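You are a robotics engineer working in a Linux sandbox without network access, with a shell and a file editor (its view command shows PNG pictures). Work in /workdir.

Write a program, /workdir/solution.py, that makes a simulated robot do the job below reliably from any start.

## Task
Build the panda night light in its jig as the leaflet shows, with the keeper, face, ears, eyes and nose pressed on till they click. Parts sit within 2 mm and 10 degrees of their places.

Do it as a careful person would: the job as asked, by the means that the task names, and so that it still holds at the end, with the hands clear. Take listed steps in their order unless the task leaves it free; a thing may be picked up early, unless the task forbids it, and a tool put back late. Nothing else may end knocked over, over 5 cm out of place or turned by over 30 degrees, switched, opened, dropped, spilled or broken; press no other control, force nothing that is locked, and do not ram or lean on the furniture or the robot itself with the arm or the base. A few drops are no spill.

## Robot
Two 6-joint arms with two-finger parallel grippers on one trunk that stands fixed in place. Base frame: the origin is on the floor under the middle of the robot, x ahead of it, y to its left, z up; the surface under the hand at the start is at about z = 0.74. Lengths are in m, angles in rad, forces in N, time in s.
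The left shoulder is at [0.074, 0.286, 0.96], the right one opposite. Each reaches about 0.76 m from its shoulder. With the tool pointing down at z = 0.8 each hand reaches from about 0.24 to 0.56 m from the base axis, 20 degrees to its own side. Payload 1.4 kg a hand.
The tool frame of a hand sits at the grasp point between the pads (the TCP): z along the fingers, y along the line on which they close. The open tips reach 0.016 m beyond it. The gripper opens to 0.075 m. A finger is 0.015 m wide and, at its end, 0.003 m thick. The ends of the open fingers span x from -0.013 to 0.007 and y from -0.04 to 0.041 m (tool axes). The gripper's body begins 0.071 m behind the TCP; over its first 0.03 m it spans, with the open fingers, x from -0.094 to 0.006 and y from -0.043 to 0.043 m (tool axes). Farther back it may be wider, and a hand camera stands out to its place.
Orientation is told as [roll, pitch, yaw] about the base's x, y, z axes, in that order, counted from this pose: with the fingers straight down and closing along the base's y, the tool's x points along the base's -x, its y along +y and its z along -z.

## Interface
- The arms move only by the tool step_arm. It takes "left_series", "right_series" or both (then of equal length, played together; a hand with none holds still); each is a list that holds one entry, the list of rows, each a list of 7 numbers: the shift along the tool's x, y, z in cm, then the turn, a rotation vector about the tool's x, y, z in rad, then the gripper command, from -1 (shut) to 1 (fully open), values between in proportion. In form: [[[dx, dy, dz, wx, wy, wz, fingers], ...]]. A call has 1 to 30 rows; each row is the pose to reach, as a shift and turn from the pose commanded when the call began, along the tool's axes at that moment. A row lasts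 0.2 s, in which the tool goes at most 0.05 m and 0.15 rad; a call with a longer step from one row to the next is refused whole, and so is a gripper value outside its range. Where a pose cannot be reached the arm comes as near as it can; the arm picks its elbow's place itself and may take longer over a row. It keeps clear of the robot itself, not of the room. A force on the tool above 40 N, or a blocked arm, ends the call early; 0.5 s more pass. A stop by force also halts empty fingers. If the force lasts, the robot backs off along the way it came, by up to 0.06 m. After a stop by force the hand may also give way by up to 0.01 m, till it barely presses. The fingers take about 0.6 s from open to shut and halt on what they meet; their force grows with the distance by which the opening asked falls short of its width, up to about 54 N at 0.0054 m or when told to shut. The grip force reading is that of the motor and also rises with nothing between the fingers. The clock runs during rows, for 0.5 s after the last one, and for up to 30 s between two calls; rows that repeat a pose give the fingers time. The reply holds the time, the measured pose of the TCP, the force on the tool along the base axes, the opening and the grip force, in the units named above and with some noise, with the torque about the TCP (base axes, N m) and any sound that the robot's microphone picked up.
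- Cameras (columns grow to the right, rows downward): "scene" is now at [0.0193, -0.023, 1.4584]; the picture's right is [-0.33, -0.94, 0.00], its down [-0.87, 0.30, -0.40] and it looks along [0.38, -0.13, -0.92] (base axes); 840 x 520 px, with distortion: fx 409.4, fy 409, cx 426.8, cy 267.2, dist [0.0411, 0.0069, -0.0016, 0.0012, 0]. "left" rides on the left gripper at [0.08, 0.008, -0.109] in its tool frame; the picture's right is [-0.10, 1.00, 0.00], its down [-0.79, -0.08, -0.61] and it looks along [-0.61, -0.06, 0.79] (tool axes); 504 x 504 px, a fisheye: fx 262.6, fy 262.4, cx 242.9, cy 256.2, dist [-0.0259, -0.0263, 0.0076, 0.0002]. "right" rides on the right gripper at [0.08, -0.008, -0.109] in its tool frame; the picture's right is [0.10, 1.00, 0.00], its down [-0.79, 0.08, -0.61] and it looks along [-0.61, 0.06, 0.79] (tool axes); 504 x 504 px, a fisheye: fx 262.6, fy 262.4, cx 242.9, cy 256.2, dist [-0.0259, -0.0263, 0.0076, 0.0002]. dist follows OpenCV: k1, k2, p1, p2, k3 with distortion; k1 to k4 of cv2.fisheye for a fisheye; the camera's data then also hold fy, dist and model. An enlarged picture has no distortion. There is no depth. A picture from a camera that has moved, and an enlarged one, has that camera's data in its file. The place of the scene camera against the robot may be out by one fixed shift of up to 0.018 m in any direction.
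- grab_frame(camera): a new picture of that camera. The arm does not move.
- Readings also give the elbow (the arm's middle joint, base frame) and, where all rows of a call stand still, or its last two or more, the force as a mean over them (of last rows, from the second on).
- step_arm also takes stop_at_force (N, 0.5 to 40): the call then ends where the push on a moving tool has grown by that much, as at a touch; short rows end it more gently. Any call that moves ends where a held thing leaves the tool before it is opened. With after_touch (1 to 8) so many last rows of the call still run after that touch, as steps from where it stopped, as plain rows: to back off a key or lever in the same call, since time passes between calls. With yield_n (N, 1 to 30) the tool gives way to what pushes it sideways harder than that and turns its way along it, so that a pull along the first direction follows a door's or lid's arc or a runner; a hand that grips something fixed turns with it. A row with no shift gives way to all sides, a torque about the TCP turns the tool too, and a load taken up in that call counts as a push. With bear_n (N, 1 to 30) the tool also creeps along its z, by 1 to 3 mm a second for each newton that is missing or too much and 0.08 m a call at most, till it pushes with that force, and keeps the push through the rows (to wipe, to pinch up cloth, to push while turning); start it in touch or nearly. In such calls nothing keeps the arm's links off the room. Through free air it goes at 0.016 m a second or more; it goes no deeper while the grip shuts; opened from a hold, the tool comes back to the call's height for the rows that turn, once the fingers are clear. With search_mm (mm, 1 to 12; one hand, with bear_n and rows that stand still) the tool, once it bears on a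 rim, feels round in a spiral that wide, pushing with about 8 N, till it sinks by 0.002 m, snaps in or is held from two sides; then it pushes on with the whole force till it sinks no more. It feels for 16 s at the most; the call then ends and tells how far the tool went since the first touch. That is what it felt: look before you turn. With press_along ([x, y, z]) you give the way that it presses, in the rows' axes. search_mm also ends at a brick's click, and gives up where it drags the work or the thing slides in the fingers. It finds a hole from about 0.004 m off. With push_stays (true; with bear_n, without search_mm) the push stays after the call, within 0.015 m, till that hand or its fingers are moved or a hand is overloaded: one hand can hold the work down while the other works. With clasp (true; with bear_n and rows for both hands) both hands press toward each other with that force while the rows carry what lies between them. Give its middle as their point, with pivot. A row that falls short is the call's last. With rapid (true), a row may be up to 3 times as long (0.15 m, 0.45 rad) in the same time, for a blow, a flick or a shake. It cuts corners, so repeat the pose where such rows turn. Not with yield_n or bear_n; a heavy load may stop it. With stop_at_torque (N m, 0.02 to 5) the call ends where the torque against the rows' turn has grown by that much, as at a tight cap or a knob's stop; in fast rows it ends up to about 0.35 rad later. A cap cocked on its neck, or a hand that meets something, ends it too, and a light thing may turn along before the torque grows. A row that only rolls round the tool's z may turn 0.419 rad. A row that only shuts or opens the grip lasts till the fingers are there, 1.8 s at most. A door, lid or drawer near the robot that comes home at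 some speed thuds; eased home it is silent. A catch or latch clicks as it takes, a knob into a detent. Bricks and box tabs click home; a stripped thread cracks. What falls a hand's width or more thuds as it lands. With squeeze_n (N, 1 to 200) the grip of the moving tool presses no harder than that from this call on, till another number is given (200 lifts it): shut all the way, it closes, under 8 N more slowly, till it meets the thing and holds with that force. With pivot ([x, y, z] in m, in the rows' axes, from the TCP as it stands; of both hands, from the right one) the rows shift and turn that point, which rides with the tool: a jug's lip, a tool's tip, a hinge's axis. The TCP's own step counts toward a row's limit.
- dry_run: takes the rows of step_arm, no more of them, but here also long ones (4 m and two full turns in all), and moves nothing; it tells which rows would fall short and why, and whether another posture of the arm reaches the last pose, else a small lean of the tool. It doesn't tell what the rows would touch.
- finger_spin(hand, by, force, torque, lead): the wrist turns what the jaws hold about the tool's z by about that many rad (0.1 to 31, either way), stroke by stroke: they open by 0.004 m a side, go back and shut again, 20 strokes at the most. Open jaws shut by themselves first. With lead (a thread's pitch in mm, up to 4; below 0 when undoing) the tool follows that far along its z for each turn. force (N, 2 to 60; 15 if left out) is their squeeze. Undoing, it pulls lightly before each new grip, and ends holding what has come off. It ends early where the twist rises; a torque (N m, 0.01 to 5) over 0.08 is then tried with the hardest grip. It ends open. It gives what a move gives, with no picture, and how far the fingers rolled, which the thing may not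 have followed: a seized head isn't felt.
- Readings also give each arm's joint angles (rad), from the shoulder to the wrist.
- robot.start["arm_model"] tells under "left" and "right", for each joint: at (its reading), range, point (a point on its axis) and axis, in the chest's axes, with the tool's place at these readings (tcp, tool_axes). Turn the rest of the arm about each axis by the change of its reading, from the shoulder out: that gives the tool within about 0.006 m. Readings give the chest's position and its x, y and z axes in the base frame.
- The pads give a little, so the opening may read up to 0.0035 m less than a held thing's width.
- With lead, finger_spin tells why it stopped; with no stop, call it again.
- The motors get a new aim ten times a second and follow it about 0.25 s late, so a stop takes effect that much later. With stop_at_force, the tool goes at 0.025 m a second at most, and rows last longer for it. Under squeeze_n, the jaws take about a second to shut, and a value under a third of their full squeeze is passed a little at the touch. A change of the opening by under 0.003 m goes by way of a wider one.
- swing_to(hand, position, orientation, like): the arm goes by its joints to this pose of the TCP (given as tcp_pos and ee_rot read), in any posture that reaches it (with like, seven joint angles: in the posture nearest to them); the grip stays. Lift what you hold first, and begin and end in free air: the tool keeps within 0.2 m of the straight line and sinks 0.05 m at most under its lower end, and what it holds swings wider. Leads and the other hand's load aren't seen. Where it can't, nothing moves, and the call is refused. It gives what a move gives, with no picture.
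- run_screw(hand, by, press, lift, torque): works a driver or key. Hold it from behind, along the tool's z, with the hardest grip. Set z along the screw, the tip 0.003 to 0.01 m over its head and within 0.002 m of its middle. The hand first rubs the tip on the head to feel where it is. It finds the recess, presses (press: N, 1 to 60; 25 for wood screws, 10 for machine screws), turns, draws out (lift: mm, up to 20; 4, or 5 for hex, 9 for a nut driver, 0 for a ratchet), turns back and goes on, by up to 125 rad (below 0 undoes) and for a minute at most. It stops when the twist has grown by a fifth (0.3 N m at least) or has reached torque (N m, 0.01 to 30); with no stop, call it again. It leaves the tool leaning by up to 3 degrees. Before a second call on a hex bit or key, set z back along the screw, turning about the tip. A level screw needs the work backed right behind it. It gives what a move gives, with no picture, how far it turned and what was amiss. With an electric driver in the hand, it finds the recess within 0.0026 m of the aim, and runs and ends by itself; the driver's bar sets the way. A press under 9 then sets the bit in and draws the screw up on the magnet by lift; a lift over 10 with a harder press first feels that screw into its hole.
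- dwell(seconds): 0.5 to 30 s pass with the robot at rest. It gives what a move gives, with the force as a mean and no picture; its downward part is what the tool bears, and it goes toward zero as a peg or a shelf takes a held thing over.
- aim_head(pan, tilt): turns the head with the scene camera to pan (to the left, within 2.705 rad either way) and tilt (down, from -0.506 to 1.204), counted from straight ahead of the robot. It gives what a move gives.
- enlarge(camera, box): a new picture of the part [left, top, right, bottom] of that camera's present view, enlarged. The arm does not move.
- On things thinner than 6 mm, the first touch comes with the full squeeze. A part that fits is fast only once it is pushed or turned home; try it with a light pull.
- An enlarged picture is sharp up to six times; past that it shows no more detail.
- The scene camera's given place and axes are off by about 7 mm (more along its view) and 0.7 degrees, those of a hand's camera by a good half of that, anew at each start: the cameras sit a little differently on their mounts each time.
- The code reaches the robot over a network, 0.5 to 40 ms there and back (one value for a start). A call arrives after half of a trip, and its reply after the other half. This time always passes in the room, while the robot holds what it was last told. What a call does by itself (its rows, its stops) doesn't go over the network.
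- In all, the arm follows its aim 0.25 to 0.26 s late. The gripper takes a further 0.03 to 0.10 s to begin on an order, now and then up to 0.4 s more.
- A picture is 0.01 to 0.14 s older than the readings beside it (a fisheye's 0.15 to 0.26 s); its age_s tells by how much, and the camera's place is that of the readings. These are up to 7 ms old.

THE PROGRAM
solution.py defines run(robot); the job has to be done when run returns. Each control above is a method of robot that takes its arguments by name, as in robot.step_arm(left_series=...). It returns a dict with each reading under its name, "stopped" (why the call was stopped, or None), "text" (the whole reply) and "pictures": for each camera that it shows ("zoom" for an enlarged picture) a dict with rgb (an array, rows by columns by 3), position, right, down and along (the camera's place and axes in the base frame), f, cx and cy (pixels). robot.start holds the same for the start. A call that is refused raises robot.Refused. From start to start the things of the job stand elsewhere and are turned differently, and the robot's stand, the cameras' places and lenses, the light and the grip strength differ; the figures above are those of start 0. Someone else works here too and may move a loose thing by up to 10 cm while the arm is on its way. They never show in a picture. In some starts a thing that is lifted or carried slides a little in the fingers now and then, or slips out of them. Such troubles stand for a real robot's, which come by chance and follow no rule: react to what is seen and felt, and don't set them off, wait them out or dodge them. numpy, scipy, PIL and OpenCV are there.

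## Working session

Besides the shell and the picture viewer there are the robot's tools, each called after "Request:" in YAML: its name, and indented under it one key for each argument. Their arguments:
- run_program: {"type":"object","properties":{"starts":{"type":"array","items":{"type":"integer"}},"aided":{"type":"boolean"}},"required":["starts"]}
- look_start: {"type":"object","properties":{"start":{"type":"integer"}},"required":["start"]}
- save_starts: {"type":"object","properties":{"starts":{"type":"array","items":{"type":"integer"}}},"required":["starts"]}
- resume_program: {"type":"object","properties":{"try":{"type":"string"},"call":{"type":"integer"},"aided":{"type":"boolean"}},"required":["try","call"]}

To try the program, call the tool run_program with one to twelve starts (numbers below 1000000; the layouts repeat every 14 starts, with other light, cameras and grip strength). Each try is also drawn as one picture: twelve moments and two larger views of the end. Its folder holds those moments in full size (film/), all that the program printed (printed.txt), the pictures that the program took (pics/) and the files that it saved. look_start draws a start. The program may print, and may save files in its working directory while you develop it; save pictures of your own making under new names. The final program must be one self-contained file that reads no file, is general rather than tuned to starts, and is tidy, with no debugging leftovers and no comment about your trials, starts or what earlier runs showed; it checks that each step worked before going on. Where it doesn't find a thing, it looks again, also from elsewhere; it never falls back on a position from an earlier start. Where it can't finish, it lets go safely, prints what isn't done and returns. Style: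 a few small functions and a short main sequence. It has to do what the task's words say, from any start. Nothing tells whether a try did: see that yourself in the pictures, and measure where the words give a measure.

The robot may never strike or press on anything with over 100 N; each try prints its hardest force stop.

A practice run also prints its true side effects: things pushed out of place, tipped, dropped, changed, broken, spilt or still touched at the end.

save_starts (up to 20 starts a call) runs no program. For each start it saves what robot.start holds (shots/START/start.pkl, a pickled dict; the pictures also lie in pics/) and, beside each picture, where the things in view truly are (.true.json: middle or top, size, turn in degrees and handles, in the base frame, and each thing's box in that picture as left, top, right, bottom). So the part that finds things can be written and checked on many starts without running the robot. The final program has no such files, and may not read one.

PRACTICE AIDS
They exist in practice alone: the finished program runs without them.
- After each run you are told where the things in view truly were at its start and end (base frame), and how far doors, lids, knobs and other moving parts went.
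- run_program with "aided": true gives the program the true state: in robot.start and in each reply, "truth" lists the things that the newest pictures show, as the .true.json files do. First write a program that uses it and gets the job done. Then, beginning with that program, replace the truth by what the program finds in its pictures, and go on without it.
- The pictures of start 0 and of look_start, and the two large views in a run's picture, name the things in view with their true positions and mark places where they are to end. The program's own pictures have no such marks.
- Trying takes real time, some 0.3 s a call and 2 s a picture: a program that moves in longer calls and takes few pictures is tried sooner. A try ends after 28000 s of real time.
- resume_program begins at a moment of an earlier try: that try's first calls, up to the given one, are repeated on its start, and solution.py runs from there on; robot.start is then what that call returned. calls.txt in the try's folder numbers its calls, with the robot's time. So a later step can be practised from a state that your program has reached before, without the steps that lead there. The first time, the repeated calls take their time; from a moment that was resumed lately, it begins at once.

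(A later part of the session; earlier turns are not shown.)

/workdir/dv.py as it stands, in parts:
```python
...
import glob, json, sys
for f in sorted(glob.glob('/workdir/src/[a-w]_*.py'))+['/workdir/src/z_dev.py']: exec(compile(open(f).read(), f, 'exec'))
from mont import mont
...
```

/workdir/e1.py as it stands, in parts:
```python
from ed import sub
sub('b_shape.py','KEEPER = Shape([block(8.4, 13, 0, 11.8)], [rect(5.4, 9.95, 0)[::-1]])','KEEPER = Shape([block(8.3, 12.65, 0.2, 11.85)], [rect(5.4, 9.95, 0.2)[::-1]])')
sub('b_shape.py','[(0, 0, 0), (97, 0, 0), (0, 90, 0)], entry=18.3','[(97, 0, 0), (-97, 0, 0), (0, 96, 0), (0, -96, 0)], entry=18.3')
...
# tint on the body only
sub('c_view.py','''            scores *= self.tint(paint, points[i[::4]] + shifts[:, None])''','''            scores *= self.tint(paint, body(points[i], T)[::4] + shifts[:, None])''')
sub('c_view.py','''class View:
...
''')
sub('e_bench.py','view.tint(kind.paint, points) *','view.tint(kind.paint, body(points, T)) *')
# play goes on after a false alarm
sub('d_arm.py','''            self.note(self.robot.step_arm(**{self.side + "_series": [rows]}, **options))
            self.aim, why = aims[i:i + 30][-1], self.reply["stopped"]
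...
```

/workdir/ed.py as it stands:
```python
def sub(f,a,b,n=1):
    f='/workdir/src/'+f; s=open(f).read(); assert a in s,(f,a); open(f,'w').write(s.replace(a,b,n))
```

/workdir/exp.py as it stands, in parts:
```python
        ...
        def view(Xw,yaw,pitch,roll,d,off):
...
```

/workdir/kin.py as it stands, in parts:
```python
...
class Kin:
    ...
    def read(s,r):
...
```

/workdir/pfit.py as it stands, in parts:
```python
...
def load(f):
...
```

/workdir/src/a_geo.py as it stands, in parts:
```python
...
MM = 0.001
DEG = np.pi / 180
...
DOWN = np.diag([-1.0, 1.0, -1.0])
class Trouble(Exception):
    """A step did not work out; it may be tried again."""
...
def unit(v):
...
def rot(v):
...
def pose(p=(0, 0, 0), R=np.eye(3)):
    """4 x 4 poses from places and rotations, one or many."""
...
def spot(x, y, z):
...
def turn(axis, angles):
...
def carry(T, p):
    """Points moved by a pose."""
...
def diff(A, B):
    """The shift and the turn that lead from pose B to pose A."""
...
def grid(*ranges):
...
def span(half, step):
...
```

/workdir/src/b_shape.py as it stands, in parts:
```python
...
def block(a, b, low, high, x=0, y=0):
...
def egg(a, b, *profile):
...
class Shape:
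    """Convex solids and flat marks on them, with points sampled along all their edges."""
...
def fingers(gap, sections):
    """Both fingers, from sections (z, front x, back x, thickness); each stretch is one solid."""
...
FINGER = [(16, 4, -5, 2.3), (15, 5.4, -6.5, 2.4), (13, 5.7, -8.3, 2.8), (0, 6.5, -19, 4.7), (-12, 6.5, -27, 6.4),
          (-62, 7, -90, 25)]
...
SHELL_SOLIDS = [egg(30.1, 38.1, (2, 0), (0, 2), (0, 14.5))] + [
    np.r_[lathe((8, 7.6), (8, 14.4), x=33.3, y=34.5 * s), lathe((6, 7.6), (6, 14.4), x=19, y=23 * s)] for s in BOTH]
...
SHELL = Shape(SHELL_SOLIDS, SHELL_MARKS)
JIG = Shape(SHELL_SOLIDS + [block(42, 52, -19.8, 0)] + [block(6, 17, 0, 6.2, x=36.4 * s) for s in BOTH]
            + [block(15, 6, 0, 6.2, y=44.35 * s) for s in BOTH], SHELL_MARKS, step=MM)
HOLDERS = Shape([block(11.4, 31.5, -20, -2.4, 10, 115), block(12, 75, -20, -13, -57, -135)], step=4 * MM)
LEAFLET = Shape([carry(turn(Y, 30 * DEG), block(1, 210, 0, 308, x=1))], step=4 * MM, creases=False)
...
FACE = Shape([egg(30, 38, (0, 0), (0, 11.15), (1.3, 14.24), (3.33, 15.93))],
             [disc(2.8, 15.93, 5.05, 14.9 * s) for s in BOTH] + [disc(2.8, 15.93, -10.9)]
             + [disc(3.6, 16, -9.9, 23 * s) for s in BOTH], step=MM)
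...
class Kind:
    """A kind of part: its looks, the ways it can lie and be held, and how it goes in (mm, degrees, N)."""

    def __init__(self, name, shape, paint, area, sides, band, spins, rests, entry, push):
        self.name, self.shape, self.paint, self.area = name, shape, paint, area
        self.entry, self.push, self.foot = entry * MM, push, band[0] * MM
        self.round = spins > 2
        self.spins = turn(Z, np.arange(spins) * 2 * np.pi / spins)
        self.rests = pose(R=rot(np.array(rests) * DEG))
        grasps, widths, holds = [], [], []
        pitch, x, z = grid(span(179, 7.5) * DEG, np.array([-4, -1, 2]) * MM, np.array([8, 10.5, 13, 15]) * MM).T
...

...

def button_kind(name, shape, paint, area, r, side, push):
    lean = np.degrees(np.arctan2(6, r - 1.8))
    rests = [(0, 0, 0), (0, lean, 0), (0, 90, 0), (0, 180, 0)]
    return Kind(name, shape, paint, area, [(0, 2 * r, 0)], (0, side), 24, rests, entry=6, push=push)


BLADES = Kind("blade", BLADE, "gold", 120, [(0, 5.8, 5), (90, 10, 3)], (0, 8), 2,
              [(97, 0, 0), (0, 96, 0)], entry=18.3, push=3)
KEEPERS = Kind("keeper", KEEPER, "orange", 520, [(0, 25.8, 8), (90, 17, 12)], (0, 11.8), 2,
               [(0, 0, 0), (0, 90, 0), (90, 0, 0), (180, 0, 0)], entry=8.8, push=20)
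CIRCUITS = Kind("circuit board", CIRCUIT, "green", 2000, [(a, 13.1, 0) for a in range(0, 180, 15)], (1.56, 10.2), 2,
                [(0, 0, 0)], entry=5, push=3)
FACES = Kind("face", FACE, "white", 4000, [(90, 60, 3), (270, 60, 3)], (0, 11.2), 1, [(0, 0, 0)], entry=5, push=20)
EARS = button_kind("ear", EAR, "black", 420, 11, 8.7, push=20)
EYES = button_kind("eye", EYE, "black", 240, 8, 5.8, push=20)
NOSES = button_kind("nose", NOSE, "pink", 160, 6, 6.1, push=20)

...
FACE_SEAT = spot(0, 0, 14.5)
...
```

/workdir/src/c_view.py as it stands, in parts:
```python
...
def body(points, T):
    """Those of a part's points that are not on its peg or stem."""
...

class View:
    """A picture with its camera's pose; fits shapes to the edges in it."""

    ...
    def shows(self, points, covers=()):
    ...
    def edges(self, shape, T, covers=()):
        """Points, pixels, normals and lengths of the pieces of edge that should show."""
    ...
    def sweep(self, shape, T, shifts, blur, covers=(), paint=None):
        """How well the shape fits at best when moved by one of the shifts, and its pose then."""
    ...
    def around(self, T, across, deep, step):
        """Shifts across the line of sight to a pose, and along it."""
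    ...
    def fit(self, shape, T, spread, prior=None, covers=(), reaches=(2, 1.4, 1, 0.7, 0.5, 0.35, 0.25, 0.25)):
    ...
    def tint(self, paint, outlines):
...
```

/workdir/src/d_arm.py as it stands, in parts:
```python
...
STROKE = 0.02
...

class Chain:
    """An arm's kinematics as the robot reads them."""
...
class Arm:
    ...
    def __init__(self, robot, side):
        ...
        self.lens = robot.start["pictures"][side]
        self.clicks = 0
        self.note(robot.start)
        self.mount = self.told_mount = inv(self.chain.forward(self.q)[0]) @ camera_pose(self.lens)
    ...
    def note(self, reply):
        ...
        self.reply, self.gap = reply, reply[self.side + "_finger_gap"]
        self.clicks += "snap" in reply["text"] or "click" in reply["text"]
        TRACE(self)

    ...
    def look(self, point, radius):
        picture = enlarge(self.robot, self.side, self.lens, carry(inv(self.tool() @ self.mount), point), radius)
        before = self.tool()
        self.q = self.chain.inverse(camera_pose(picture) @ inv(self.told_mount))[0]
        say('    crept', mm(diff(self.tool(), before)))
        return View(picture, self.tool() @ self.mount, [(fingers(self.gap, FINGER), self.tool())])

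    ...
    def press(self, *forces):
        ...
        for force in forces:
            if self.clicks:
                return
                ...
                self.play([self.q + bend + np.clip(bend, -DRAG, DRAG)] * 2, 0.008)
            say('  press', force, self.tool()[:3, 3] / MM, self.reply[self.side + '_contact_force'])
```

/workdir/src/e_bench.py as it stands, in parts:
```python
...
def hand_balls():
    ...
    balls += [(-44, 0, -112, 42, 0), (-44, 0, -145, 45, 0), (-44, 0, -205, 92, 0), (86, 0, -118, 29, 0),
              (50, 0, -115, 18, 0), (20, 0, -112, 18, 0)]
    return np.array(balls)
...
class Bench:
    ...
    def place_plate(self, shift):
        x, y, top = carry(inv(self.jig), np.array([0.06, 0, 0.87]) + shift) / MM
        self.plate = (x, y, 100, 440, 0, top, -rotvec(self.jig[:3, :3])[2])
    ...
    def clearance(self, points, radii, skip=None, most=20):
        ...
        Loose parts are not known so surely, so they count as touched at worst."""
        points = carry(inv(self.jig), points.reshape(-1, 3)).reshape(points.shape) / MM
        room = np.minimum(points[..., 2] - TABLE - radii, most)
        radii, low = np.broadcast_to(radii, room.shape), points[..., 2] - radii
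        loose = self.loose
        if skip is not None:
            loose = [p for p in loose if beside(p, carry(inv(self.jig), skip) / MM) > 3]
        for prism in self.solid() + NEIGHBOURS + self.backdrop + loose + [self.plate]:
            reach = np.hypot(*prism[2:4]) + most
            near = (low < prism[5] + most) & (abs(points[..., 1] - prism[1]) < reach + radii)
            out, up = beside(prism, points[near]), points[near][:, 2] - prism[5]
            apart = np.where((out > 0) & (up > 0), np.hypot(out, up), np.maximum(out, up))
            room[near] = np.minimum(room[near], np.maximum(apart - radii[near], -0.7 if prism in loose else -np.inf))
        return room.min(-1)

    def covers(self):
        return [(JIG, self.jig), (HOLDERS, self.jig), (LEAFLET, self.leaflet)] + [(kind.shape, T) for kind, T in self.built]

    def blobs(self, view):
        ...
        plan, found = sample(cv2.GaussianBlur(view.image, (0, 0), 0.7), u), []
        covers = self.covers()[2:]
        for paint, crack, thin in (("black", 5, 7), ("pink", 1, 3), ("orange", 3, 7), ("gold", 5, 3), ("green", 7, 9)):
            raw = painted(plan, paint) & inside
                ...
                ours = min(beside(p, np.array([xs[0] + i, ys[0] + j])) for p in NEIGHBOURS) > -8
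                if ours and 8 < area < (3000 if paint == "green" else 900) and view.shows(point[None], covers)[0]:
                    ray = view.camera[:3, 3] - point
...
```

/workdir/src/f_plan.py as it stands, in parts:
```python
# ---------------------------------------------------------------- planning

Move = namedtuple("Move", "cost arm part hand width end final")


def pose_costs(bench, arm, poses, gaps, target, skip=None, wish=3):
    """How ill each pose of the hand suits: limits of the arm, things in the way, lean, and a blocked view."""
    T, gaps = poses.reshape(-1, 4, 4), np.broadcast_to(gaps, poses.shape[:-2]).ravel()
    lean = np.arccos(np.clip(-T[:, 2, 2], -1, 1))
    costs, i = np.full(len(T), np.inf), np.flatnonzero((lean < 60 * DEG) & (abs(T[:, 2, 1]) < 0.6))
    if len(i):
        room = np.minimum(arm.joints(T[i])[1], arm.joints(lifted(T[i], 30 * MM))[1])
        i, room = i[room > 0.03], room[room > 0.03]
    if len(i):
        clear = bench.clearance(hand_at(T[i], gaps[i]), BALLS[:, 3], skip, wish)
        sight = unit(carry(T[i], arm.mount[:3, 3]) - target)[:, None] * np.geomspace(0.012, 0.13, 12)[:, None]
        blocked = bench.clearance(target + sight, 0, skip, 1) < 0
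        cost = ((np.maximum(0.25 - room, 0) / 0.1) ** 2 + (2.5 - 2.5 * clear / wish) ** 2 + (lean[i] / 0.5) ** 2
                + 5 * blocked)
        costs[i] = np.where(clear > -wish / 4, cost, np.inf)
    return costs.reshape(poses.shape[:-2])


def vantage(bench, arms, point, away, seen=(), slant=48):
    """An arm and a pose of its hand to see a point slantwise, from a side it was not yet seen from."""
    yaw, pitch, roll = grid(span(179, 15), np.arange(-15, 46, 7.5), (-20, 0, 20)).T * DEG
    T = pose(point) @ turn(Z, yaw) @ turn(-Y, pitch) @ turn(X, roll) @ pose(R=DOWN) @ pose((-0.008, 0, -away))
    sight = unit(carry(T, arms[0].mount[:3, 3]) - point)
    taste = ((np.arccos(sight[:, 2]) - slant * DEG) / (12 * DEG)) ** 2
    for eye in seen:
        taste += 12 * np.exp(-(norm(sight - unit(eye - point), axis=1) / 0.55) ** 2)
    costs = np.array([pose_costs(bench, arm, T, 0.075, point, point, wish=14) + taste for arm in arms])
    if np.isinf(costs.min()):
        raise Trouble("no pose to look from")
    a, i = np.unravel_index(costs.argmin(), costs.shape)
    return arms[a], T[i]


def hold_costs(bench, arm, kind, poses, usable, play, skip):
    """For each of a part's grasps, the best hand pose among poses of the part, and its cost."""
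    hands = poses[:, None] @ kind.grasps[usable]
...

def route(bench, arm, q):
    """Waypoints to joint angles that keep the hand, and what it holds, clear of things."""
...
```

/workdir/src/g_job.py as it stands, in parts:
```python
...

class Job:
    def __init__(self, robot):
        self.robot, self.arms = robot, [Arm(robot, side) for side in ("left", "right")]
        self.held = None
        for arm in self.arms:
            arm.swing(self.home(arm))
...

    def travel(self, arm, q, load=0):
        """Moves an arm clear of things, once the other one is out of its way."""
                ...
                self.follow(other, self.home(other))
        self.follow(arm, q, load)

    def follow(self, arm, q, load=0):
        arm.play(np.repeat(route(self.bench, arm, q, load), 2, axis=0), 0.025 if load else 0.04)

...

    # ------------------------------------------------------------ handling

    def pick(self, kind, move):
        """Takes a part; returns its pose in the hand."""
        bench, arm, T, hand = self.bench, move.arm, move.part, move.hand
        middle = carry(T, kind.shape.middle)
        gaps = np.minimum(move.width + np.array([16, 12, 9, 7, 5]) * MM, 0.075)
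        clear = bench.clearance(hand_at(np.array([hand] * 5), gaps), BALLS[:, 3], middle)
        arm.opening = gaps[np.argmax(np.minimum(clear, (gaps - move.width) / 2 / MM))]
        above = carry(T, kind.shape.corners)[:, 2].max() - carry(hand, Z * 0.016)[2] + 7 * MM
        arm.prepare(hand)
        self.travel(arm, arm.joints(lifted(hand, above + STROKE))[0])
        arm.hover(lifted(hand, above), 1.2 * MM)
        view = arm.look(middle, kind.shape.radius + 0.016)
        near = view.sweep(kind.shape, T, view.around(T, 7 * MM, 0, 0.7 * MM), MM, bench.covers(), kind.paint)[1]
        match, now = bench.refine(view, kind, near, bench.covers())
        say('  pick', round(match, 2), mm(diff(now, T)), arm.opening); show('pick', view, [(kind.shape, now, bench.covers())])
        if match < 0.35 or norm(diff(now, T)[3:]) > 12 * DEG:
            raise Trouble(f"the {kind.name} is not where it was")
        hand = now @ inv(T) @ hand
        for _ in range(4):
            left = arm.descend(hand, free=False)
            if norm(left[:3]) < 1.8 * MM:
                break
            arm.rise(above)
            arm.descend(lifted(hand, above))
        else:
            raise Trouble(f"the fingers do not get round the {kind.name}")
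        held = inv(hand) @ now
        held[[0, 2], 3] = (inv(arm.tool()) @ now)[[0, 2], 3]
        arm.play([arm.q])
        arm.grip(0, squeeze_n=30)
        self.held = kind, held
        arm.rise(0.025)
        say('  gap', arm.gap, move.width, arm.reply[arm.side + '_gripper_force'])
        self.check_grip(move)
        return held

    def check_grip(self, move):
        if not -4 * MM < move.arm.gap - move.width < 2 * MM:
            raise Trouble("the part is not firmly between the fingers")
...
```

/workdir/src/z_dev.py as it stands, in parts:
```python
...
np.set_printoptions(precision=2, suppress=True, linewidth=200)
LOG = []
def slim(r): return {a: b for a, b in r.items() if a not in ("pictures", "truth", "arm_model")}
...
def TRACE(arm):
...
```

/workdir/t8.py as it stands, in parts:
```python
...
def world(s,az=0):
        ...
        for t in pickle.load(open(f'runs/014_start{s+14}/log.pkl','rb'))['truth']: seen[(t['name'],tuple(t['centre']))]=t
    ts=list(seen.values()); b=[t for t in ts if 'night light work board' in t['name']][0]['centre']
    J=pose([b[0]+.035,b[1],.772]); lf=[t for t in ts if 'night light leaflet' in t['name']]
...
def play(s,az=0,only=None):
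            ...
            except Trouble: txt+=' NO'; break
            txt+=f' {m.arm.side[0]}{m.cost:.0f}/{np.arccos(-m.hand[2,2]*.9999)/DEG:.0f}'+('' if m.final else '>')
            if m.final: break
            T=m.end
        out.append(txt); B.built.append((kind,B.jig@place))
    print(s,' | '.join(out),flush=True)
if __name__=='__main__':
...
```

```bash
cd /workdir; cp -r src src_bak3
python3 - <<'E'
s=open('src/f_plan.py').read()
route=s[s.index('def route('):]
open('src/f_plan.py','w').write('''# ---------------------------------------------------------------- planning

Move = namedtuple("Move", "cost arm part hand width end way")


def pose_costs(bench, arm, poses, gaps, target, skip=None, wish=3):
    """How ill each pose of the hand suits: limits of the arm, things in the way, lean, and a poor view."""
    shape, T = poses.shape[:-2], poses.reshape(-1, 4, 4)
    gaps, target = np.broadcast_to(gaps, shape).ravel(), np.broadcast_to(target, (*shape, 3)).reshape(-1, 3)
    lean = np.arccos(np.clip(-T[:, 2, 2], -1, 1))
    costs, i = np.full(len(T), np.inf), np.flatnonzero((lean < 56 * DEG) & (abs(T[:, 2, 1]) < 0.6))
    if len(i):
        room = np.minimum(arm.joints(T[i])[1], arm.joints(lifted(T[i], 30 * MM))[1])
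        i, room = i[room > 0.03], room[room > 0.03]
    if len(i):
        clear = bench.clearance(hand_at(T[i], gaps[i]), BALLS[:, 3], skip, wish)
        i, room, clear = (a[clear > -wish / 4] for a in (i, room, clear))
    if len(i):
        sight = unit(carry(T[i], arm.mount[:3, 3]) - target[i])
        line = target[i, None] + sight[:, None] * np.geomspace(0.012, 0.13, 12)[:, None]
        costs[i] = ((np.maximum(0.25 - room, 0) / 0.1) ** 2 + (2.5 - 2.5 * clear / wish) ** 2 + (lean[i] / 0.5) ** 2
                    + 5 * (bench.clearance(line, 0, skip, 1) < 0) + (np.maximum(0.6 - sight[:, 2], 0) / 0.3) ** 2)
    return costs.reshape(shape)


def stances(away):
    """Poses of a hand that points at the origin from some way off."""
    yaw, pitch, roll = grid(span(179, 15), np.arange(-15, 46, 7.5), (-20, 0, 20)).T * DEG
    return turn(Z, yaw) @ turn(-Y, pitch) @ turn(X, roll) @ pose(R=DOWN) @ pose((0, 0, -away))


def cheapest(costs, what):
    if np.isinf(np.min(costs)):
        raise Trouble("no way to " + what)
    return np.unravel_index(np.argmin(costs), np.shape(costs))


def vantage(bench, arms, point, away, seen=(), slant=48):
    """An arm and a pose of its hand to see a point slantwise, from a side it was not yet seen from."""
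    T = pose(point) @ stances(away) @ spot(-8, 0, 0)
    sight = unit(carry(T, arms[0].mount[:3, 3]) - point)
    taste = ((np.arccos(sight[:, 2]) - slant * DEG) / (12 * DEG)) ** 2
    for eye in seen:
        taste += 12 * np.exp(-(norm(sight - unit(eye - point), axis=1) / 0.55) ** 2)
    a, i = cheapest([pose_costs(bench, arm, T, 0.075, point, point, wish=14) + taste for arm in arms], "look there")
    return arms[a], T[i]


def hold_costs(bench, arms, kind, poses, play, skip):
    """The cost of each grasp (last axis) of a part in each pose, for each arm (first axis)."""
    middles = carry(poses, kind.shape.middle)[:, None] + Z * 2 * MM
    costs = [pose_costs(bench, arm, poses[:, None] @ kind.grasps, kind.widths + play, middles, skip) for arm in arms]
    return np.array(costs) + 4 * (1 - kind.holds) ** 2


def free_places(bench, kind, skip):
    """A few places well inside the mat, with the most room round them."""
    points = carry(bench.jig, grid(np.arange(-100, 35, 10), span(185, 10), [MAT]) * MM)
    local = carry(inv(bench.jig), points) / MM
    others = FITTINGS[1:] + bench.others(skip) + [bench.plate]
    room, places = np.min([beside(p, local) - (p[5] - MAT) / 3 for p in others], 0), []
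    while not places or len(places) < 4 and room.max() > kind.shape.radius / MM:
        places.append(points[room.argmax()])
        room[norm(points - places[-1], axis=1) < 0.05] = -np.inf
    return places


def resting(bench, kind, place, tilts):
    """Poses of a part that touches the mat at a place: for each tilt, each way round and each half turn."""
    level = [pose(-place) @ bench.dropped(kind.shape, pose(place - carry(R, kind.shape.middle) * [1, 1, 0]) @ R)
             for R in tilts]
    halves = kind.spins[::max(1, len(kind.spins) // 2)]
    return pose(place) @ turn(Z, np.arange(0, 360, 24) * DEG)[:, None] @ np.array(level)[:, None, None] @ halves


def plan_drop(bench, arm):
    """Where to lay down what a hand holds."""
    kind, held = arm.load
    ends = [resting(bench, kind, place, [np.eye(4), *kind.tilts]) for place in free_places(bench, kind, None)[:2]]
    ends = np.reshape(ends, (-1, 4, 4))
    costs = pose_costs(bench, arm, ends @ inv(held), arm.gap + 5 * MM, ends[:, :3, 3]) - 3 * ends[:, 2, 2]
    return ends[cheapest(costs, f"lay the {kind.name} down")]


def plan_regrasps(bench, arms, kind, T, value):
    """Poses on the mat where a part can be let go, and for each grasp the cost from there on to its seat."""
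    skip, use = carry(T, kind.shape.middle), np.flatnonzero(kind.tilts[:, 2, 2] > T[2, 2] - 0.2)
    ends = np.array([resting(bench, kind, place, kind.tilts[use]) for place in free_places(bench, kind, skip)])
    costs = np.concatenate([hold_costs(bench, arms, kind, at.reshape(-1, 4, 4), 5 * MM, skip) for at in ends], 1)
    falls = np.searchsorted(use, kind.falls[use])
    for _ in range(3):
        onward = (costs + value[:, None]).min((0, 2)).reshape(ends.shape[:4]).min(3, keepdims=True)
        via = costs + np.broadcast_to(onward[:, falls], ends.shape[:4]).reshape(-1, 1) + 7
        value = np.minimum(value, via.min(1))
    return ends.reshape(-1, 4, 4), via


def plan_drag(bench, arms, kind, T, value):
    """How to draw a part with the shut fingers to where it can be gripped."""
    middle, top = carry(T, kind.shape.middle), carry(T, kind.shape.corners).max(0)[2]
    shifts = np.concatenate([turn(Z, span(179, 30) * DEG)[:, :3, 0] * far for far in (0.018, 0.032, 0.05)])
    skin = carry(T, kind.shape.points[::7]) + Z * 2 * MM
    room = np.min([bench.clearance(skin + k * shifts[:, None], 0, middle) for k in (0.3, 0.65, 1)], 0)
    fine = ((room > min(bench.clearance(skin, 0, middle), 1) - 0.5) & (shifts[:, 0] > -0.01)
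            & (bench.ground(middle + 1.3 * shifts) == bench.ground(middle)))
    hands, options = pose([*middle[:2], top]) @ stances(0.016), []
    starts = np.array([pose_costs(bench, arm, hands, 0, middle, middle) for arm in arms])
    for shift in shifts[fine]:
        there = hold_costs(bench, arms, kind, pose(shift) @ T @ kind.spins, 9 * MM, middle)
        costs = starts + [pose_costs(bench, arm, pose(shift) @ hands, 0, middle + shift, middle) for arm in arms]
        a, i = np.unravel_index(costs.argmin(), costs.shape)
        cost = costs[a, i] + (there.min(1) + value).min() + 10 + norm(shift) / 0.02
        options.append(Move(cost, arms[a], T, hands[i], 0, pose(shift) @ T, "drag"))
    return options


def plan_move(bench, arms, kind, T, seat, failed=()):
    """The next move of a part: straight to its seat if one grasp suits both ends; else to a place on the mat
    where it lies more nearly upright or more freely."""
    skip, parts, ends = carry(T, kind.shape.middle), T @ kind.spins, seat @ kind.spins
    take, put = (hold_costs(bench, arms, kind, at, play * MM, skip) for at, play in ((parts, 6), (ends, 3)))
    for hand in failed:
        take += 4 * np.exp(-4 * norm((parts[:, None] @ kind.grasps - hand)[..., :3, :3], axis=(2, 3)) ** 2)
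    lowest = (hand_at(kind.grasps, kind.widths)[..., 2] - BALLS[:, 3] * MM)[:, BALLS[:, 2] > -25].min(1)
    put[..., lowest < kind.foot + 0.7 * MM] = np.inf
    if (take.min(1) + put.min(1)).min() > 14:
        places, via = plan_regrasps(bench, arms, kind, T, put.min(1))
        ends, put = np.concatenate([ends, places]), np.concatenate([put, via], 1)
    costs = take.min(1) + put.min(1)
    a, g = np.unravel_index(costs.argmin(), costs.shape)
    i, j = take[a, :, g].argmin(), put[a, :, g].argmin()
    options = [Move(costs[a, g], arms[a], parts[i], parts[i] @ kind.grasps[g], kind.widths[g], ends[j],
                    "seat" if j < len(parts) else "mat")]
    if take[a, i, g] > 11:
        options += plan_drag(bench, arms, kind, T, put.min(1))
    return options[cheapest([move.cost for move in options], f"take the {kind.name}")[0]]


'''+route)
E
cat > e2.py <<'E'
from ed import sub
sub('b_shape.py','''sides, band, spins, rests, entry, push):''','''sides, band, spins, rests, entry, snaps, tipping=()):''')
sub('b_shape.py','''self.entry, self.push, self.foot = entry * MM, push, band[0] * MM''','''self.entry, self.snaps, self.foot = entry * MM, snaps, band[0] * MM''')
sub('b_shape.py','''        self.rests = pose(R=rot(np.array(rests) * DEG))
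''','''        self.tilts = pose(R=rot(np.array([*rests, *(tilt for tilt, _ in tipping)]) * DEG))
        self.rests = self.tilts[:len(rests)]
        self.falls = np.array([*range(len(rests)), *(rest for _, rest in tipping)])
''')
sub('b_shape.py','''"""A kind of part: its looks, the ways it can lie and be held, and how it goes in (mm, degrees, N)."""''','''"""A kind of part: its looks, the ways it can lie and be held, and how it goes in (mm, degrees).
    Let go in one of the `tipping` tilts, it falls into the rest of the given number."""''')
sub('b_shape.py','''def button_kind(name, shape, paint, area, r, side, push):
    lean = np.degrees(np.arctan2(6, r - 1.8))
    rests = [(0, 0, 0), (0, lean, 0), (0, 90, 0), (0, 180, 0)]
    return Kind(name, shape, paint, area, [(0, 2 * r, 0)], (0, side), 24, rests, entry=6, push=push)''','''def button_kind(name, shape, paint, area, r, side):
    rests = [(0, np.degrees(np.arctan2(6, r - 1.8)), 0), (0, 90, 0), (0, 180, 0)]
    return Kind(name, shape, paint, area, [(0, 2 * r, 0)], (0, side), 24, rests, entry=6, snaps=True,
                tipping=[((0, 97.5, 0), 1)])''')
sub('b_shape.py','entry=18.3, push=3','entry=18.3, snaps=False')
sub('b_shape.py','entry=8.8, push=20)','entry=8.8, snaps=True,\n               tipping=[((0, 30, 0), 0), ((30, 0, 0), 0), ((0, 105, 0), 1)])')
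sub('b_shape.py','entry=5, push=3','entry=5.3, snaps=False')
sub('b_shape.py','entry=5, push=20','entry=5, snaps=True')
sub('b_shape.py','8.7, push=20','8.7'); sub('b_shape.py','5.8, push=20','5.8'); sub('b_shape.py','6.1, push=20','6.1')
sub('b_shape.py','''HOLDERS =''','''WALL = np.stack([egg(a, b, (0, z)) for a, b in ((30.1, 38.1), (27.15, 35.3)) for z in (0, 14.5)], 1)[::4]
HOLLOW_JIG = Shape([block(42, 52, -19.8, 0), egg(29, 37, (0, 0), (0, 2.8)), *SHELL_SOLIDS[1:],
                    *np.concatenate([WALL, np.roll(WALL, 1, 0)], 1)], step=20 * MM)
HOLDERS =''')
sub('e_bench.py','[(JIG, self.jig), (HOLDERS','[(HOLLOW_JIG, self.jig), (HOLDERS')
sub('e_bench.py','''        points = carry(inv(self.jig), points.reshape(-1, 3)).reshape(points.shape) / MM
        room = np.minimum(points[..., 2] - TABLE - radii, most)
        radii, low = np.broadcast_to(radii, room.shape), points[..., 2] - radii
        loose = self.loose
        if skip is not None:
            loose = [p for p in loose if beside(p, carry(inv(self.jig), skip) / MM) > 3]
        for prism in self.solid() + NEIGHBOURS + self.backdrop + loose + [self.plate]:
            reach = np.hypot(*prism[2:4]) + most
            near = (low < prism[5] + most) & (abs(points[..., 1] - prism[1]) < reach + radii)
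            out, up = beside(prism, points[near]), points[near][:, 2] - prism[5]
            apart = np.where((out > 0) & (up > 0), np.hypot(out, up), np.maximum(out, up))
            room[near] = np.minimum(room[near], np.maximum(apart - radii[near], -0.7 if prism in loose else -np.inf))
        return room.min(-1)
''','''        shape, loose = points.shape[:-1], self.others(skip)
        points, radii = carry(inv(self.jig), points.reshape(-1, 3)) / MM, np.broadcast_to(radii, shape).ravel()
        low = points[:, 2] - radii
        room, near = np.minimum(low - TABLE, most), np.arange(len(low))
        for prism in sorted(self.solid() + NEIGHBOURS + self.backdrop + loose + [self.plate], key=lambda p: -p[5]):
            near = near[low[near] < prism[5] + most]
            reach = np.hypot(*prism[2:4]) + most + radii[near]
            i = near[(abs(points[near, 0] - prism[0]) < reach) & (abs(points[near, 1] - prism[1]) < reach)]
            out, up = beside(prism, points[i]), points[i, 2] - prism[5]
            apart = np.where((out > 0) & (up > 0), np.hypot(out, up), np.maximum(out, up)) - radii[i]
            room[i] = np.minimum(room[i], np.maximum(apart, -0.7) if prism in loose else apart)
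        return room.reshape(shape).min(-1)

    def others(self, skip):
        return [p for p in self.loose if skip is None or beside(p, carry(inv(self.jig), skip) / MM) > 3]
''')
sub('e_bench.py','np.array([0.06, 0, 0.87])','np.array([0.062, 0, 0.87])')
sub('e_bench.py','''(50, 0, -115, 18, 0), (20, 0, -112, 18, 0)]''','''(50, 0, -115, 18, 0), (20, 0, -112, 18, 0), (-4, 14, -58, 15, 1), (-4, -14, -58, 15, -1)]''')
sub('e_bench.py','''and view.shows(point[None], covers)[0]:''','''and view.shows(point + near, covers).all():''')
sub('e_bench.py','''        covers = self.covers()[2:]
''','''        covers, near = self.covers()[2:], grid(span(3, 3), span(3, 3), [0]) * MM
''')
E
python3 e2.py
sed -i "s/('' if m.final else '>')/{'seat':'','mat':'>%.0f'%(np.arccos(m.end[2,2]*.9999)\/DEG),'drag':'~'}[m.way]/; s/if m.final: break/if m.way=='seat': break/; s/^            T=m.end/            T=m.end\n            if m.way=='mat':\n                k=np.abs(kind.tilts[:,2]-T[2]).sum(1); k2=np.abs((kind.tilts@turn(Z,np.pi))[:,2]-T[2]).sum(1); k[:]=np.minimum(np.abs(kind.tilts[:,2,:3]-T[2,:3]).sum(1),np.abs((kind.tilts@turn(Z,np.pi))[:,2,:3]-T[2,:3]).sum(1)); j=k.argmin()\n                if kind.falls[j]!=j:\n                    ax=unit(np.cross(T[:3,2],Z)); d=np.arccos(T[2,2])-np.arccos(kind.tilts[kind.falls[j]][2,2]); T=B.dropped(kind.shape,nudge(T,np.r_[0,0,0,ax*d]))/" t8.py
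sed -i "s/b=\[t for t in ts if 'night light work board' in t\['name'\]\]\[0\]\['centre'\]/b=[(.3,-.055),(.4,-.005),(.4,-.105),(.35,-.005),(.45,-.005),(.4,-.055),(.4,-.005),(.4,-.105),(.35,-.055),(.3,-.005),(.4,-.005),(.5,.045),(.5,-.055),(.5,-.005)][s]/; s/print(s,' | '.join(out),flush=True)/print(s,' | '.join(out),'%.0fs'%time.process_time(),flush=True)/; s/out.append(txt);/out+=[txt]*(len(txt)>10 or ' NO' in txt or '(' in txt);/" t8.py
(timeout 550 python3 t8.py 0 1 2 3 4 5 6 > /tmp/a.txt 2>&1 &  timeout 550 python3 t8.py 7 8 9 10 11 12 13 > /tmp/b.txt 2>&1; wait); cat /tmp/a.txt /tmp/b.txt | tail -30
```

```text
0 ear(179) r39/20~ r27/30>97 r11/15>33 r1/18 47s
1 kee(90) l25/15>90 l17/30>30 r6/8 | nos(179) r30/45>97 r13/8>55 r5/25 95s
2 kee(28) r4/6 | eye(90) r13/15>44 r4/22 103s
3 kee(90) l17/15>30 r3/8 | fac(20) r14/1~ r1/20 | eye(179) r27/45>97 r12/23>44 r4/22 137s
4 bla? | bla? | kee l16/1>1 r7/23 | eye(45) r13/30>44 r4/22 152s
5 bla? 156s
6 fac(22) r7/36 | ear(179) r27/30>97 l11/23>33 r1/26 180s
7 eye(45) r32/42~ r5/23 8s
8  12s
9 fac r26/1~ r11/15>1 l1/8 19s
10 ear(34) r2/19 22s
Traceback (most recent call last):
  File "/workdir/t8.py", line 49, in <module>
    for s in map(int,sys.argv[1:]): play(s)
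                                    ~~~~^^^
  File "/workdir/t8.py", line 37, in play
    try: m=plan_move(B,arms,kind,T,B.jig@place)
           ~~~~~~~~~^^^^^^^^^^^^^^^^^^^^^^^^^^^
  File "/workdir/src/f_plan.py", line 127, in plan_move
    places, via = plan_regrasps(bench, arms, kind, T, put.min(1))
                  ~~~~~~~~~~~~~^^^^^^^^^^^^^^^^^^^^^^^^^^^^^^^^^^
  File "/workdir/src/f_plan.py", line 88, in plan_regrasps
    ends = np.array([resting(bench, kind, place, kind.tilts[use]) for place in free_places(bench, kind, skip)])
                     ~~~~~~~^^^^^^^^^^^^^^^^^^^^^^^^^^^^^^^^^^^^^
  File "/workdir/src/f_plan.py", line 73, in resting
    return pose(place) @ turn(Z, np.arange(0, 360, 24) * DEG)[:, None] @ np.array(level)[:, None, None] @ halves
           ~~~~~~~~~~~~~~~~~~~~~~~~~~~~~~~~~~~~~~~~~~~~~~~~~~~~~~~~~~~~^~~~~~~~~~~~~~~~~~~~~~~~~~~~~~~~
ValueError: matmul: Input operand 1 has a mismatch in its core dimension 0, with gufunc signature (n?,k),(k,m?)->(n?,m?) (size 1 is different from 4)
```

```bash
cd /workdir; cat > e3.py <<'E'
from ed import sub
sub('f_plan.py','''    skip, use = carry(T, kind.shape.middle), np.flatnonzero(kind.tilts[:, 2, 2] > T[2, 2] - 0.2)
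''','''    skip, upright = carry(T, kind.shape.middle), kind.tilts[:, 2, 2]
    use = np.flatnonzero(upright > min(T[2, 2], upright[0]) - 0.2)
''')
sub('f_plan.py','+ 10 + norm(shift) / 0.02','+ norm(shift) / 0.02 + (10 if kind is FACES else 30)')
E
python3 e3.py
python3 - <<'E'
s=open('/workdir/src/g_job.py').read()
head=s[:s.index('    # ------------------------------------------------------------ handling')]
head=head.replace("        self.robot, self.arms = robot, [Arm(robot, side) for side in (\"left\", \"right\")]\n        self.held = None\n","        self.robot = Listener(robot)\n        self.arms = [Arm(self.robot, side) for side in (\"left\", \"right\")]\n")
head=head.replace("def travel(self, arm, q, load=0):","def travel(self, arm, q):").replace("self.follow(arm, q, load)","self.follow(arm, q)").replace("def follow(self, arm, q, load=0):","def follow(self, arm, q):").replace("route(self.bench, arm, q, load), 2, axis=0), 0.025 if load else 0.04)","route(self.bench, arm, q), 2, axis=0), 0.025 if arm.load else 0.04)")
open('/workdir/src/g_job.py','w').write(head+'''    # ------------------------------------------------------------ handling

    def opening(self, hand, width, skip=None):
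        """The gap that leaves the fingers most room between a part and what stands round it."""
        gaps = np.minimum(width + np.array([16, 12, 9, 7, 5, 3.5]) * MM, 0.075)
        clear = self.bench.clearance(hand_at(np.array([hand] * len(gaps)), gaps), BALLS[:, 3], skip)
        return gaps[np.argmax(np.minimum(clear, (gaps - width) / 2 / MM))]

    def arrive(self, arm, hand, above):
        """Brings a hand to rest above a pose, ready to come down on it."""
        arm.prepare(hand)
        self.travel(arm, arm.joints(lifted(hand, above + STROKE))[0])
        arm.hover(lifted(hand, above), 1.2 * MM)

    def confirm(self, kind, move):
        """Looks again at a part from just above it; returns its pose as the hand's camera has it now."""
        covers, T = self.bench.covers(), move.part
        view = move.arm.look(carry(T, kind.shape.middle), kind.shape.radius + 0.016)
        near = view.sweep(kind.shape, T, view.around(T, 7 * MM, 0, 0.7 * MM), MM, covers, kind.paint)[1]
        share, now = view.fit(kind.shape, near, spread(2.5, 0.7, 1.5, 4), T, covers, FINE)
        match = share and share * view.tint(kind.paint, body(view.edges(kind.shape, now, covers)[0], now))
        say('  pick', round(match, 2), mm(diff(now, T)), move.arm.opening); show('pick', view, [(kind.shape, now, covers)])
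        if match < 0.3 or norm(diff(now, T)[3:]) > 12 * DEG:
            raise Trouble(f"the {kind.name} is not where it was")
        return now

    def pick(self, kind, move):
        arm, hand = move.arm, move.hand
        arm.opening = self.opening(hand, move.width, carry(move.part, kind.shape.middle))
        above = carry(move.part, kind.shape.corners)[:, 2].max() - carry(hand, Z * 0.016)[2] + 7 * MM
        self.arrive(arm, hand, above)
        now = self.confirm(kind, move)
        hand = now @ inv(move.part) @ hand
        for _ in range(4):
            left = arm.descend(hand, free=False)
            if norm(left[:2]) < 1.6 * MM and abs(left[2]) < 1.8 * MM:
                break
            arm.rise(above)
            arm.descend(lifted(hand, above))
        else:
            raise Trouble(f"the fingers do not get round the {kind.name}")
        held = inv(hand) @ now
        held[[0, 2], 3] = (inv(arm.tool()) @ now)[[0, 2], 3]
        arm.play([arm.q])
        arm.grip(0, squeeze_n=45)
        arm.load = kind, held
        arm.rise(0.025)
        say('  gap', arm.gap, move.width, arm.reply[arm.side + '_gripper_force'])
        self.check_grip(move)

    def check_grip(self, move):
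        if not -4 * MM < move.arm.gap - move.width < 2 * MM:
            raise Trouble("the part is not firmly between the fingers")

    def grasped(self, arm, view):
        """Notes how the held part lies in the fingers, as a view shows it."""
        kind, held = arm.load
        close = View(view.picture, arm.mount, [(fingers(arm.gap + MM, FINGER), np.eye(4))])
        give = np.array([0.8 * MM, 0.5 * MM, 0.8 * MM, 0.7 * DEG, 3 * DEG, 0.7 * DEG])
        near = close.sweep(kind.shape, held, close.around(held, 4 * MM, 0, 0.3 * MM), 0.6 * MM, paint=kind.paint)[1]
        share, T = max((close.fit(kind.shape, T, give, held, reaches=FINE) for T in (held, near)), key=lambda f: f[0])
        say('  held', round(share, 2), mm(diff(T, held)))
        arm.load = kind, T
        return arm.tool() @ T

    def seat_in(self, view, kind, seat, covers=()):
        """Where a view shows the seat of a part."""
        jig, covers = self.bench.jig, [*covers, *((built.shape, T) for built, T in self.bench.built)]
        T = view.sweep(JIG, jig, view.around(jig, 7 * MM, 0, 0.7 * MM), 1.2 * MM, covers)[1]
        share, T = view.fit(JIG, T, spread(3, 3, 1, 1), covers=covers)
        if share < 0.25:
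            raise Trouble("the jig is not to be seen from the hand")
        shape, place = (FACE, FACE_SEAT) if kind in (EYES, NOSES) else (SHELL, np.eye(4))
        covers = [cover for cover in covers if cover[0] is not shape]
        share2, T = view.fit(shape, T @ place, spread(1, 0.5, 0.3, 1), covers=covers, reaches=FINE)
        SEEN[:] = [(shape, T, covers)], [share, share2]
        return T @ inv(place) @ inv(jig) @ seat

    def sight(self, kind, move):
        """Looks at the held part over the work: its pose, its seat, and the way to the camera."""
        arm = move.arm
        self.check_grip(move)
        view = arm.look((move.end[:3, 3] + carry(self.bench.jig, Z * 0.02)) / 2, 0.06 if kind is FACES else 0.05)
        part = self.grasped(arm, view)
        seat = self.seat_in(view, kind, move.end, [(kind.shape, part)])
        say('  sight', np.array(SEEN[1]), 'seat', mm(diff(seat, move.end))[:3], 'part', mm(diff(part, seat)), arm.reply[arm.side + '_contact_force'][2]); show('sight', view, [(kind.shape, part)] + SEEN[0])
        return part, seat, unit(view.camera[:3, 3] - part[:3, 3])

    def insert(self, kind, move):
        """Sets the held part into its seat; after a miss, what the touch showed corrects the aim."""
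        arm, seat, held, shift = move.arm, move.end, move.arm.load[1], np.zeros(3)
        tip = Z * kind.shape.corners[:, 2].min()

        def hand(height):
            return pose(shift + Z * (kind.entry + height)) @ seat @ inv(held)

        self.arrive(arm, hand(0), 0.007)
        for k in range(16):
            if k % 4 == 0:
                seat, held = self.sight(kind, move)[1], arm.load[1]
            arm.descend(hand(0), free=False, beyond=min(kind.entry + 4 * MM, 13 * MM))
            depth = (hand(0) - arm.tool())[2, 3]
            if kind is BLADES and depth > 5 * MM:
                arm.slide(hand(-kind.entry - 3 * MM))
            if kind is not BLADES or depth > 5 * MM:
                arm.press(*((10, 14, 18, 22, 25) if kind.snaps else (8,)))
            arm.play([arm.q])
            say('  PECK', k, 'depth %.1f %.1f' % (depth / MM, (hand(0) - arm.tool())[2, 3] / MM), 'shift', shift / MM)
            if self.robot.clicks:
                return
            part, there, ray = self.sight(kind, move)
            if not kind.snaps and is_seated(part, there, ray):
                return
            miss = carry(part, tip) - carry(there, tip + Z * kind.entry)
            bias = ray * np.clip(miss[2] * ray[2] / (ray[2] ** 2 + 0.07), -3 * MM, 3 * MM)
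            shift = (shift - (miss - bias) * (0.8 if k == 0 else 0.55)) * [1, 1, 0] + Z * bias[2]
            arm.rise(0.008 - miss[2])
            if k % 4 == 3:
                arm.hover(hand(0.007), MM)
        raise Trouble(f"the {kind.name} does not go in")

    def sits(self, kind, move):
        """Whether the hand's camera shows a part in its seat."""
        view = move.arm.look(move.end[:3, 3], 0.05)
        seat = self.seat_in(view, kind, move.end, [(kind.shape, move.end)])
        covers = [(HOLLOW_JIG, seat @ inv(move.end) @ self.bench.jig)]
        near = view.sweep(kind.shape, seat, view.around(seat, 4 * MM, 0, 0.5 * MM), 0.8 * MM, covers, kind.paint)[1]
        share, T = view.fit(kind.shape, near, spread(2, 2, 3, 3), seat, covers, FINE)
        say('  sits', round(share, 2), mm(diff(T, seat))); show('sits', view, [(kind.shape, T, covers)] + SEEN[0])
        return share > 0.35 and is_seated(T, seat, unit(view.camera[:3, 3] - T[:3, 3]))

    def drag(self, kind, move):
        """Draws a part over the bench with the shut fingers on its top."""
        arm = move.arm
        arm.opening = 0
        self.arrive(arm, move.hand, 0.012)
        hand = pose((self.confirm(kind, move) - move.part)[:3, 3]) @ move.hand
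        arm.descend(hand, free=False, beyond=0.008)
        goal = pose((move.end - move.part)[:3, 3] - Z * 0.012) @ arm.tool()
        arm.slide(lifted(arm.tool(), -0.012))
        arm.slide(goal, 0.003)
        say('  dragged', mm(diff(arm.tool(), hand)), mm(diff(move.end, move.part))[:3], arm.reply[arm.side + '_contact_force'])
        arm.rise(0.025)

    def release(self, arm):
        arm.play([arm.q] * 2)
        kind, held = arm.load
        arm.grip(self.opening(arm.tool(), arm.gap + MM, carry(arm.tool() @ held, kind.shape.middle)))
        arm.load = None
        arm.rise(0.025)

    def set_down(self, arm, end):
        hand = end @ inv(arm.load[1])
        self.arrive(arm, hand, 0.007)
        arm.descend(lifted(hand, -0.001), free=False)
        self.release(arm)

    def recover(self, arm):
        """After a trouble: lays down what the hand still holds, and lifts the hand clear."""
        if arm.load and (self.robot.clicks or arm.gap < MM):
            return self.release(arm)
        arm.rise(0.025)
        if arm.load:
            self.set_down(arm, plan_drop(self.bench, arm))

    def perform(self, kind, move):
        """Makes one move; tells whether the part is now in its seat."""
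        if move.way == "drag":
            return self.drag(kind, move)
        self.pick(kind, move)
        if move.way == "mat":
            return self.set_down(move.arm, move.end)
        self.insert(kind, move)
        self.release(move.arm)
        return self.sits(kind, move) or self.robot.clicks

    def install(self, kind, place):
        """Brings a part to its seat, by way of the mat where it has to be turned upright."""
        seat, T, failed, self.robot.clicks = self.bench.jig @ place, None, [], 0
        for _ in range(10):
            move = None
            try:
                T = self.find(kind) if T is None else T
                move = plan_move(self.bench, self.arms, kind, T, seat, failed)
                say('PLAN', kind.name, round(move.cost, 1), move.arm.side, move.way, 'lean', np.arccos(-.99999 * np.array([move.hand[2, 2], (move.end @ inv(move.part) @ move.hand)[2, 2]])) / DEG, 'grip', (inv(move.hand) @ move.part)[:3, 3] / MM, move.width, 'endtilt', round(np.arccos(move.end[2, 2] * .99999) / DEG), 't', move.arm.reply['time'])
                if self.perform(kind, move):
                    break
                T = self.inspect(kind, carry(move.end, kind.shape.middle))
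            except Trouble as trouble:
                say('TROUBLE', trouble)
                T = None
                if move:
                    failed.append(move.hand)
                    self.recover(move.arm)
                if self.robot.clicks:
                    break
                if len(failed) > 2 or not move: raise
        else:
            raise Trouble(f"the {kind.name} is not in")
        say('DONE', kind.name, self.robot.clicks, move.arm.reply['time'])
        self.bench.built.append((kind, seat))
''')
E
cat > e4.py <<'E'
from ed import sub
sub('g_job.py','''

class Job:''','''

def is_seated(part, seat, ray):
    """Whether a part is in its seat; along the line of sight a picture tells less than across it."""
    off = diff(part, seat)
    return norm(np.cross(off[:3], ray)) < 1.4 * MM and off[2] < 3.5 * MM and norm(off[3:]) < 10 * DEG


class Job:''')
sub('c_view.py','''class View:
''','''FINE = (1, 0.7, 0.5, 0.35, 0.25, 0.2)


class View:
''')
sub('d_arm.py','''class Chain:''','''class Listener:
    """The robot, with a count of the clicks that its replies tell of."""

    def __init__(self, robot):
        self.robot, self.start, self.clicks = robot, robot.start, 0

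    def __getattr__(self, name):
        def call(**arguments):
            try:
                reply = getattr(self.robot, name)(**arguments)
            except self.robot.Refused as refusal:
                raise Trouble(f"{name} was refused: {refusal}") from refusal
            self.clicks += "snap" in reply["text"] or "click" in reply["text"]
            return reply
        return call


class Chain:''')
sub('d_arm.py','''        self.clicks = 0
        self.note''','''        self.load = None
        self.note''')
sub('d_arm.py','''        self.clicks += "snap" in reply["text"] or "click" in reply["text"]
        TRACE''','''        TRACE''')
sub('d_arm.py','if self.clicks:','if self.robot.clicks:')
sub('d_arm.py','''        before = self.tool()
''','')
sub('d_arm.py','''        say('    crept', mm(diff(self.tool(), before)))
''','')
sub('d_arm.py',"say('  press', force, self.tool()[:3, 3] / MM, self.reply[self.side + '_contact_force'])","say('  press', force, 'z %.1f' % (self.tool()[2, 3] / MM), self.reply[self.side + '_contact_force'])")
sub('z_dev.py','LOG = []','LOG, SEEN = [], []')
E
python3 e4.py; ./build.sh src/z_dev.py src/x_run.py; timeout 500 python3 t8.py 11 12 13 0 7
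```

```text
11 bla? | bla? | fac r13/23>1 l3/15 | eye r46/38~ r9/30 6s
12 bla NO | kee l12/1>1 r4/15 | fac r11/15>1 r2/15 | nos r16/38>55 r5/25 24s
13 kee l61/36~ l26/38>30 r6/23 | ear(179) r48/30>97 l30/33>33 r16/10 | eye l20/38>44 l5/14 | eye(45) r43/1~ r12/1>44 r5/22 61s
0 ear(179) r59/20~ r27/30>97 r11/15>33 r1/18 96s
7 eye(45) r52/42~ r5/23 103s
```

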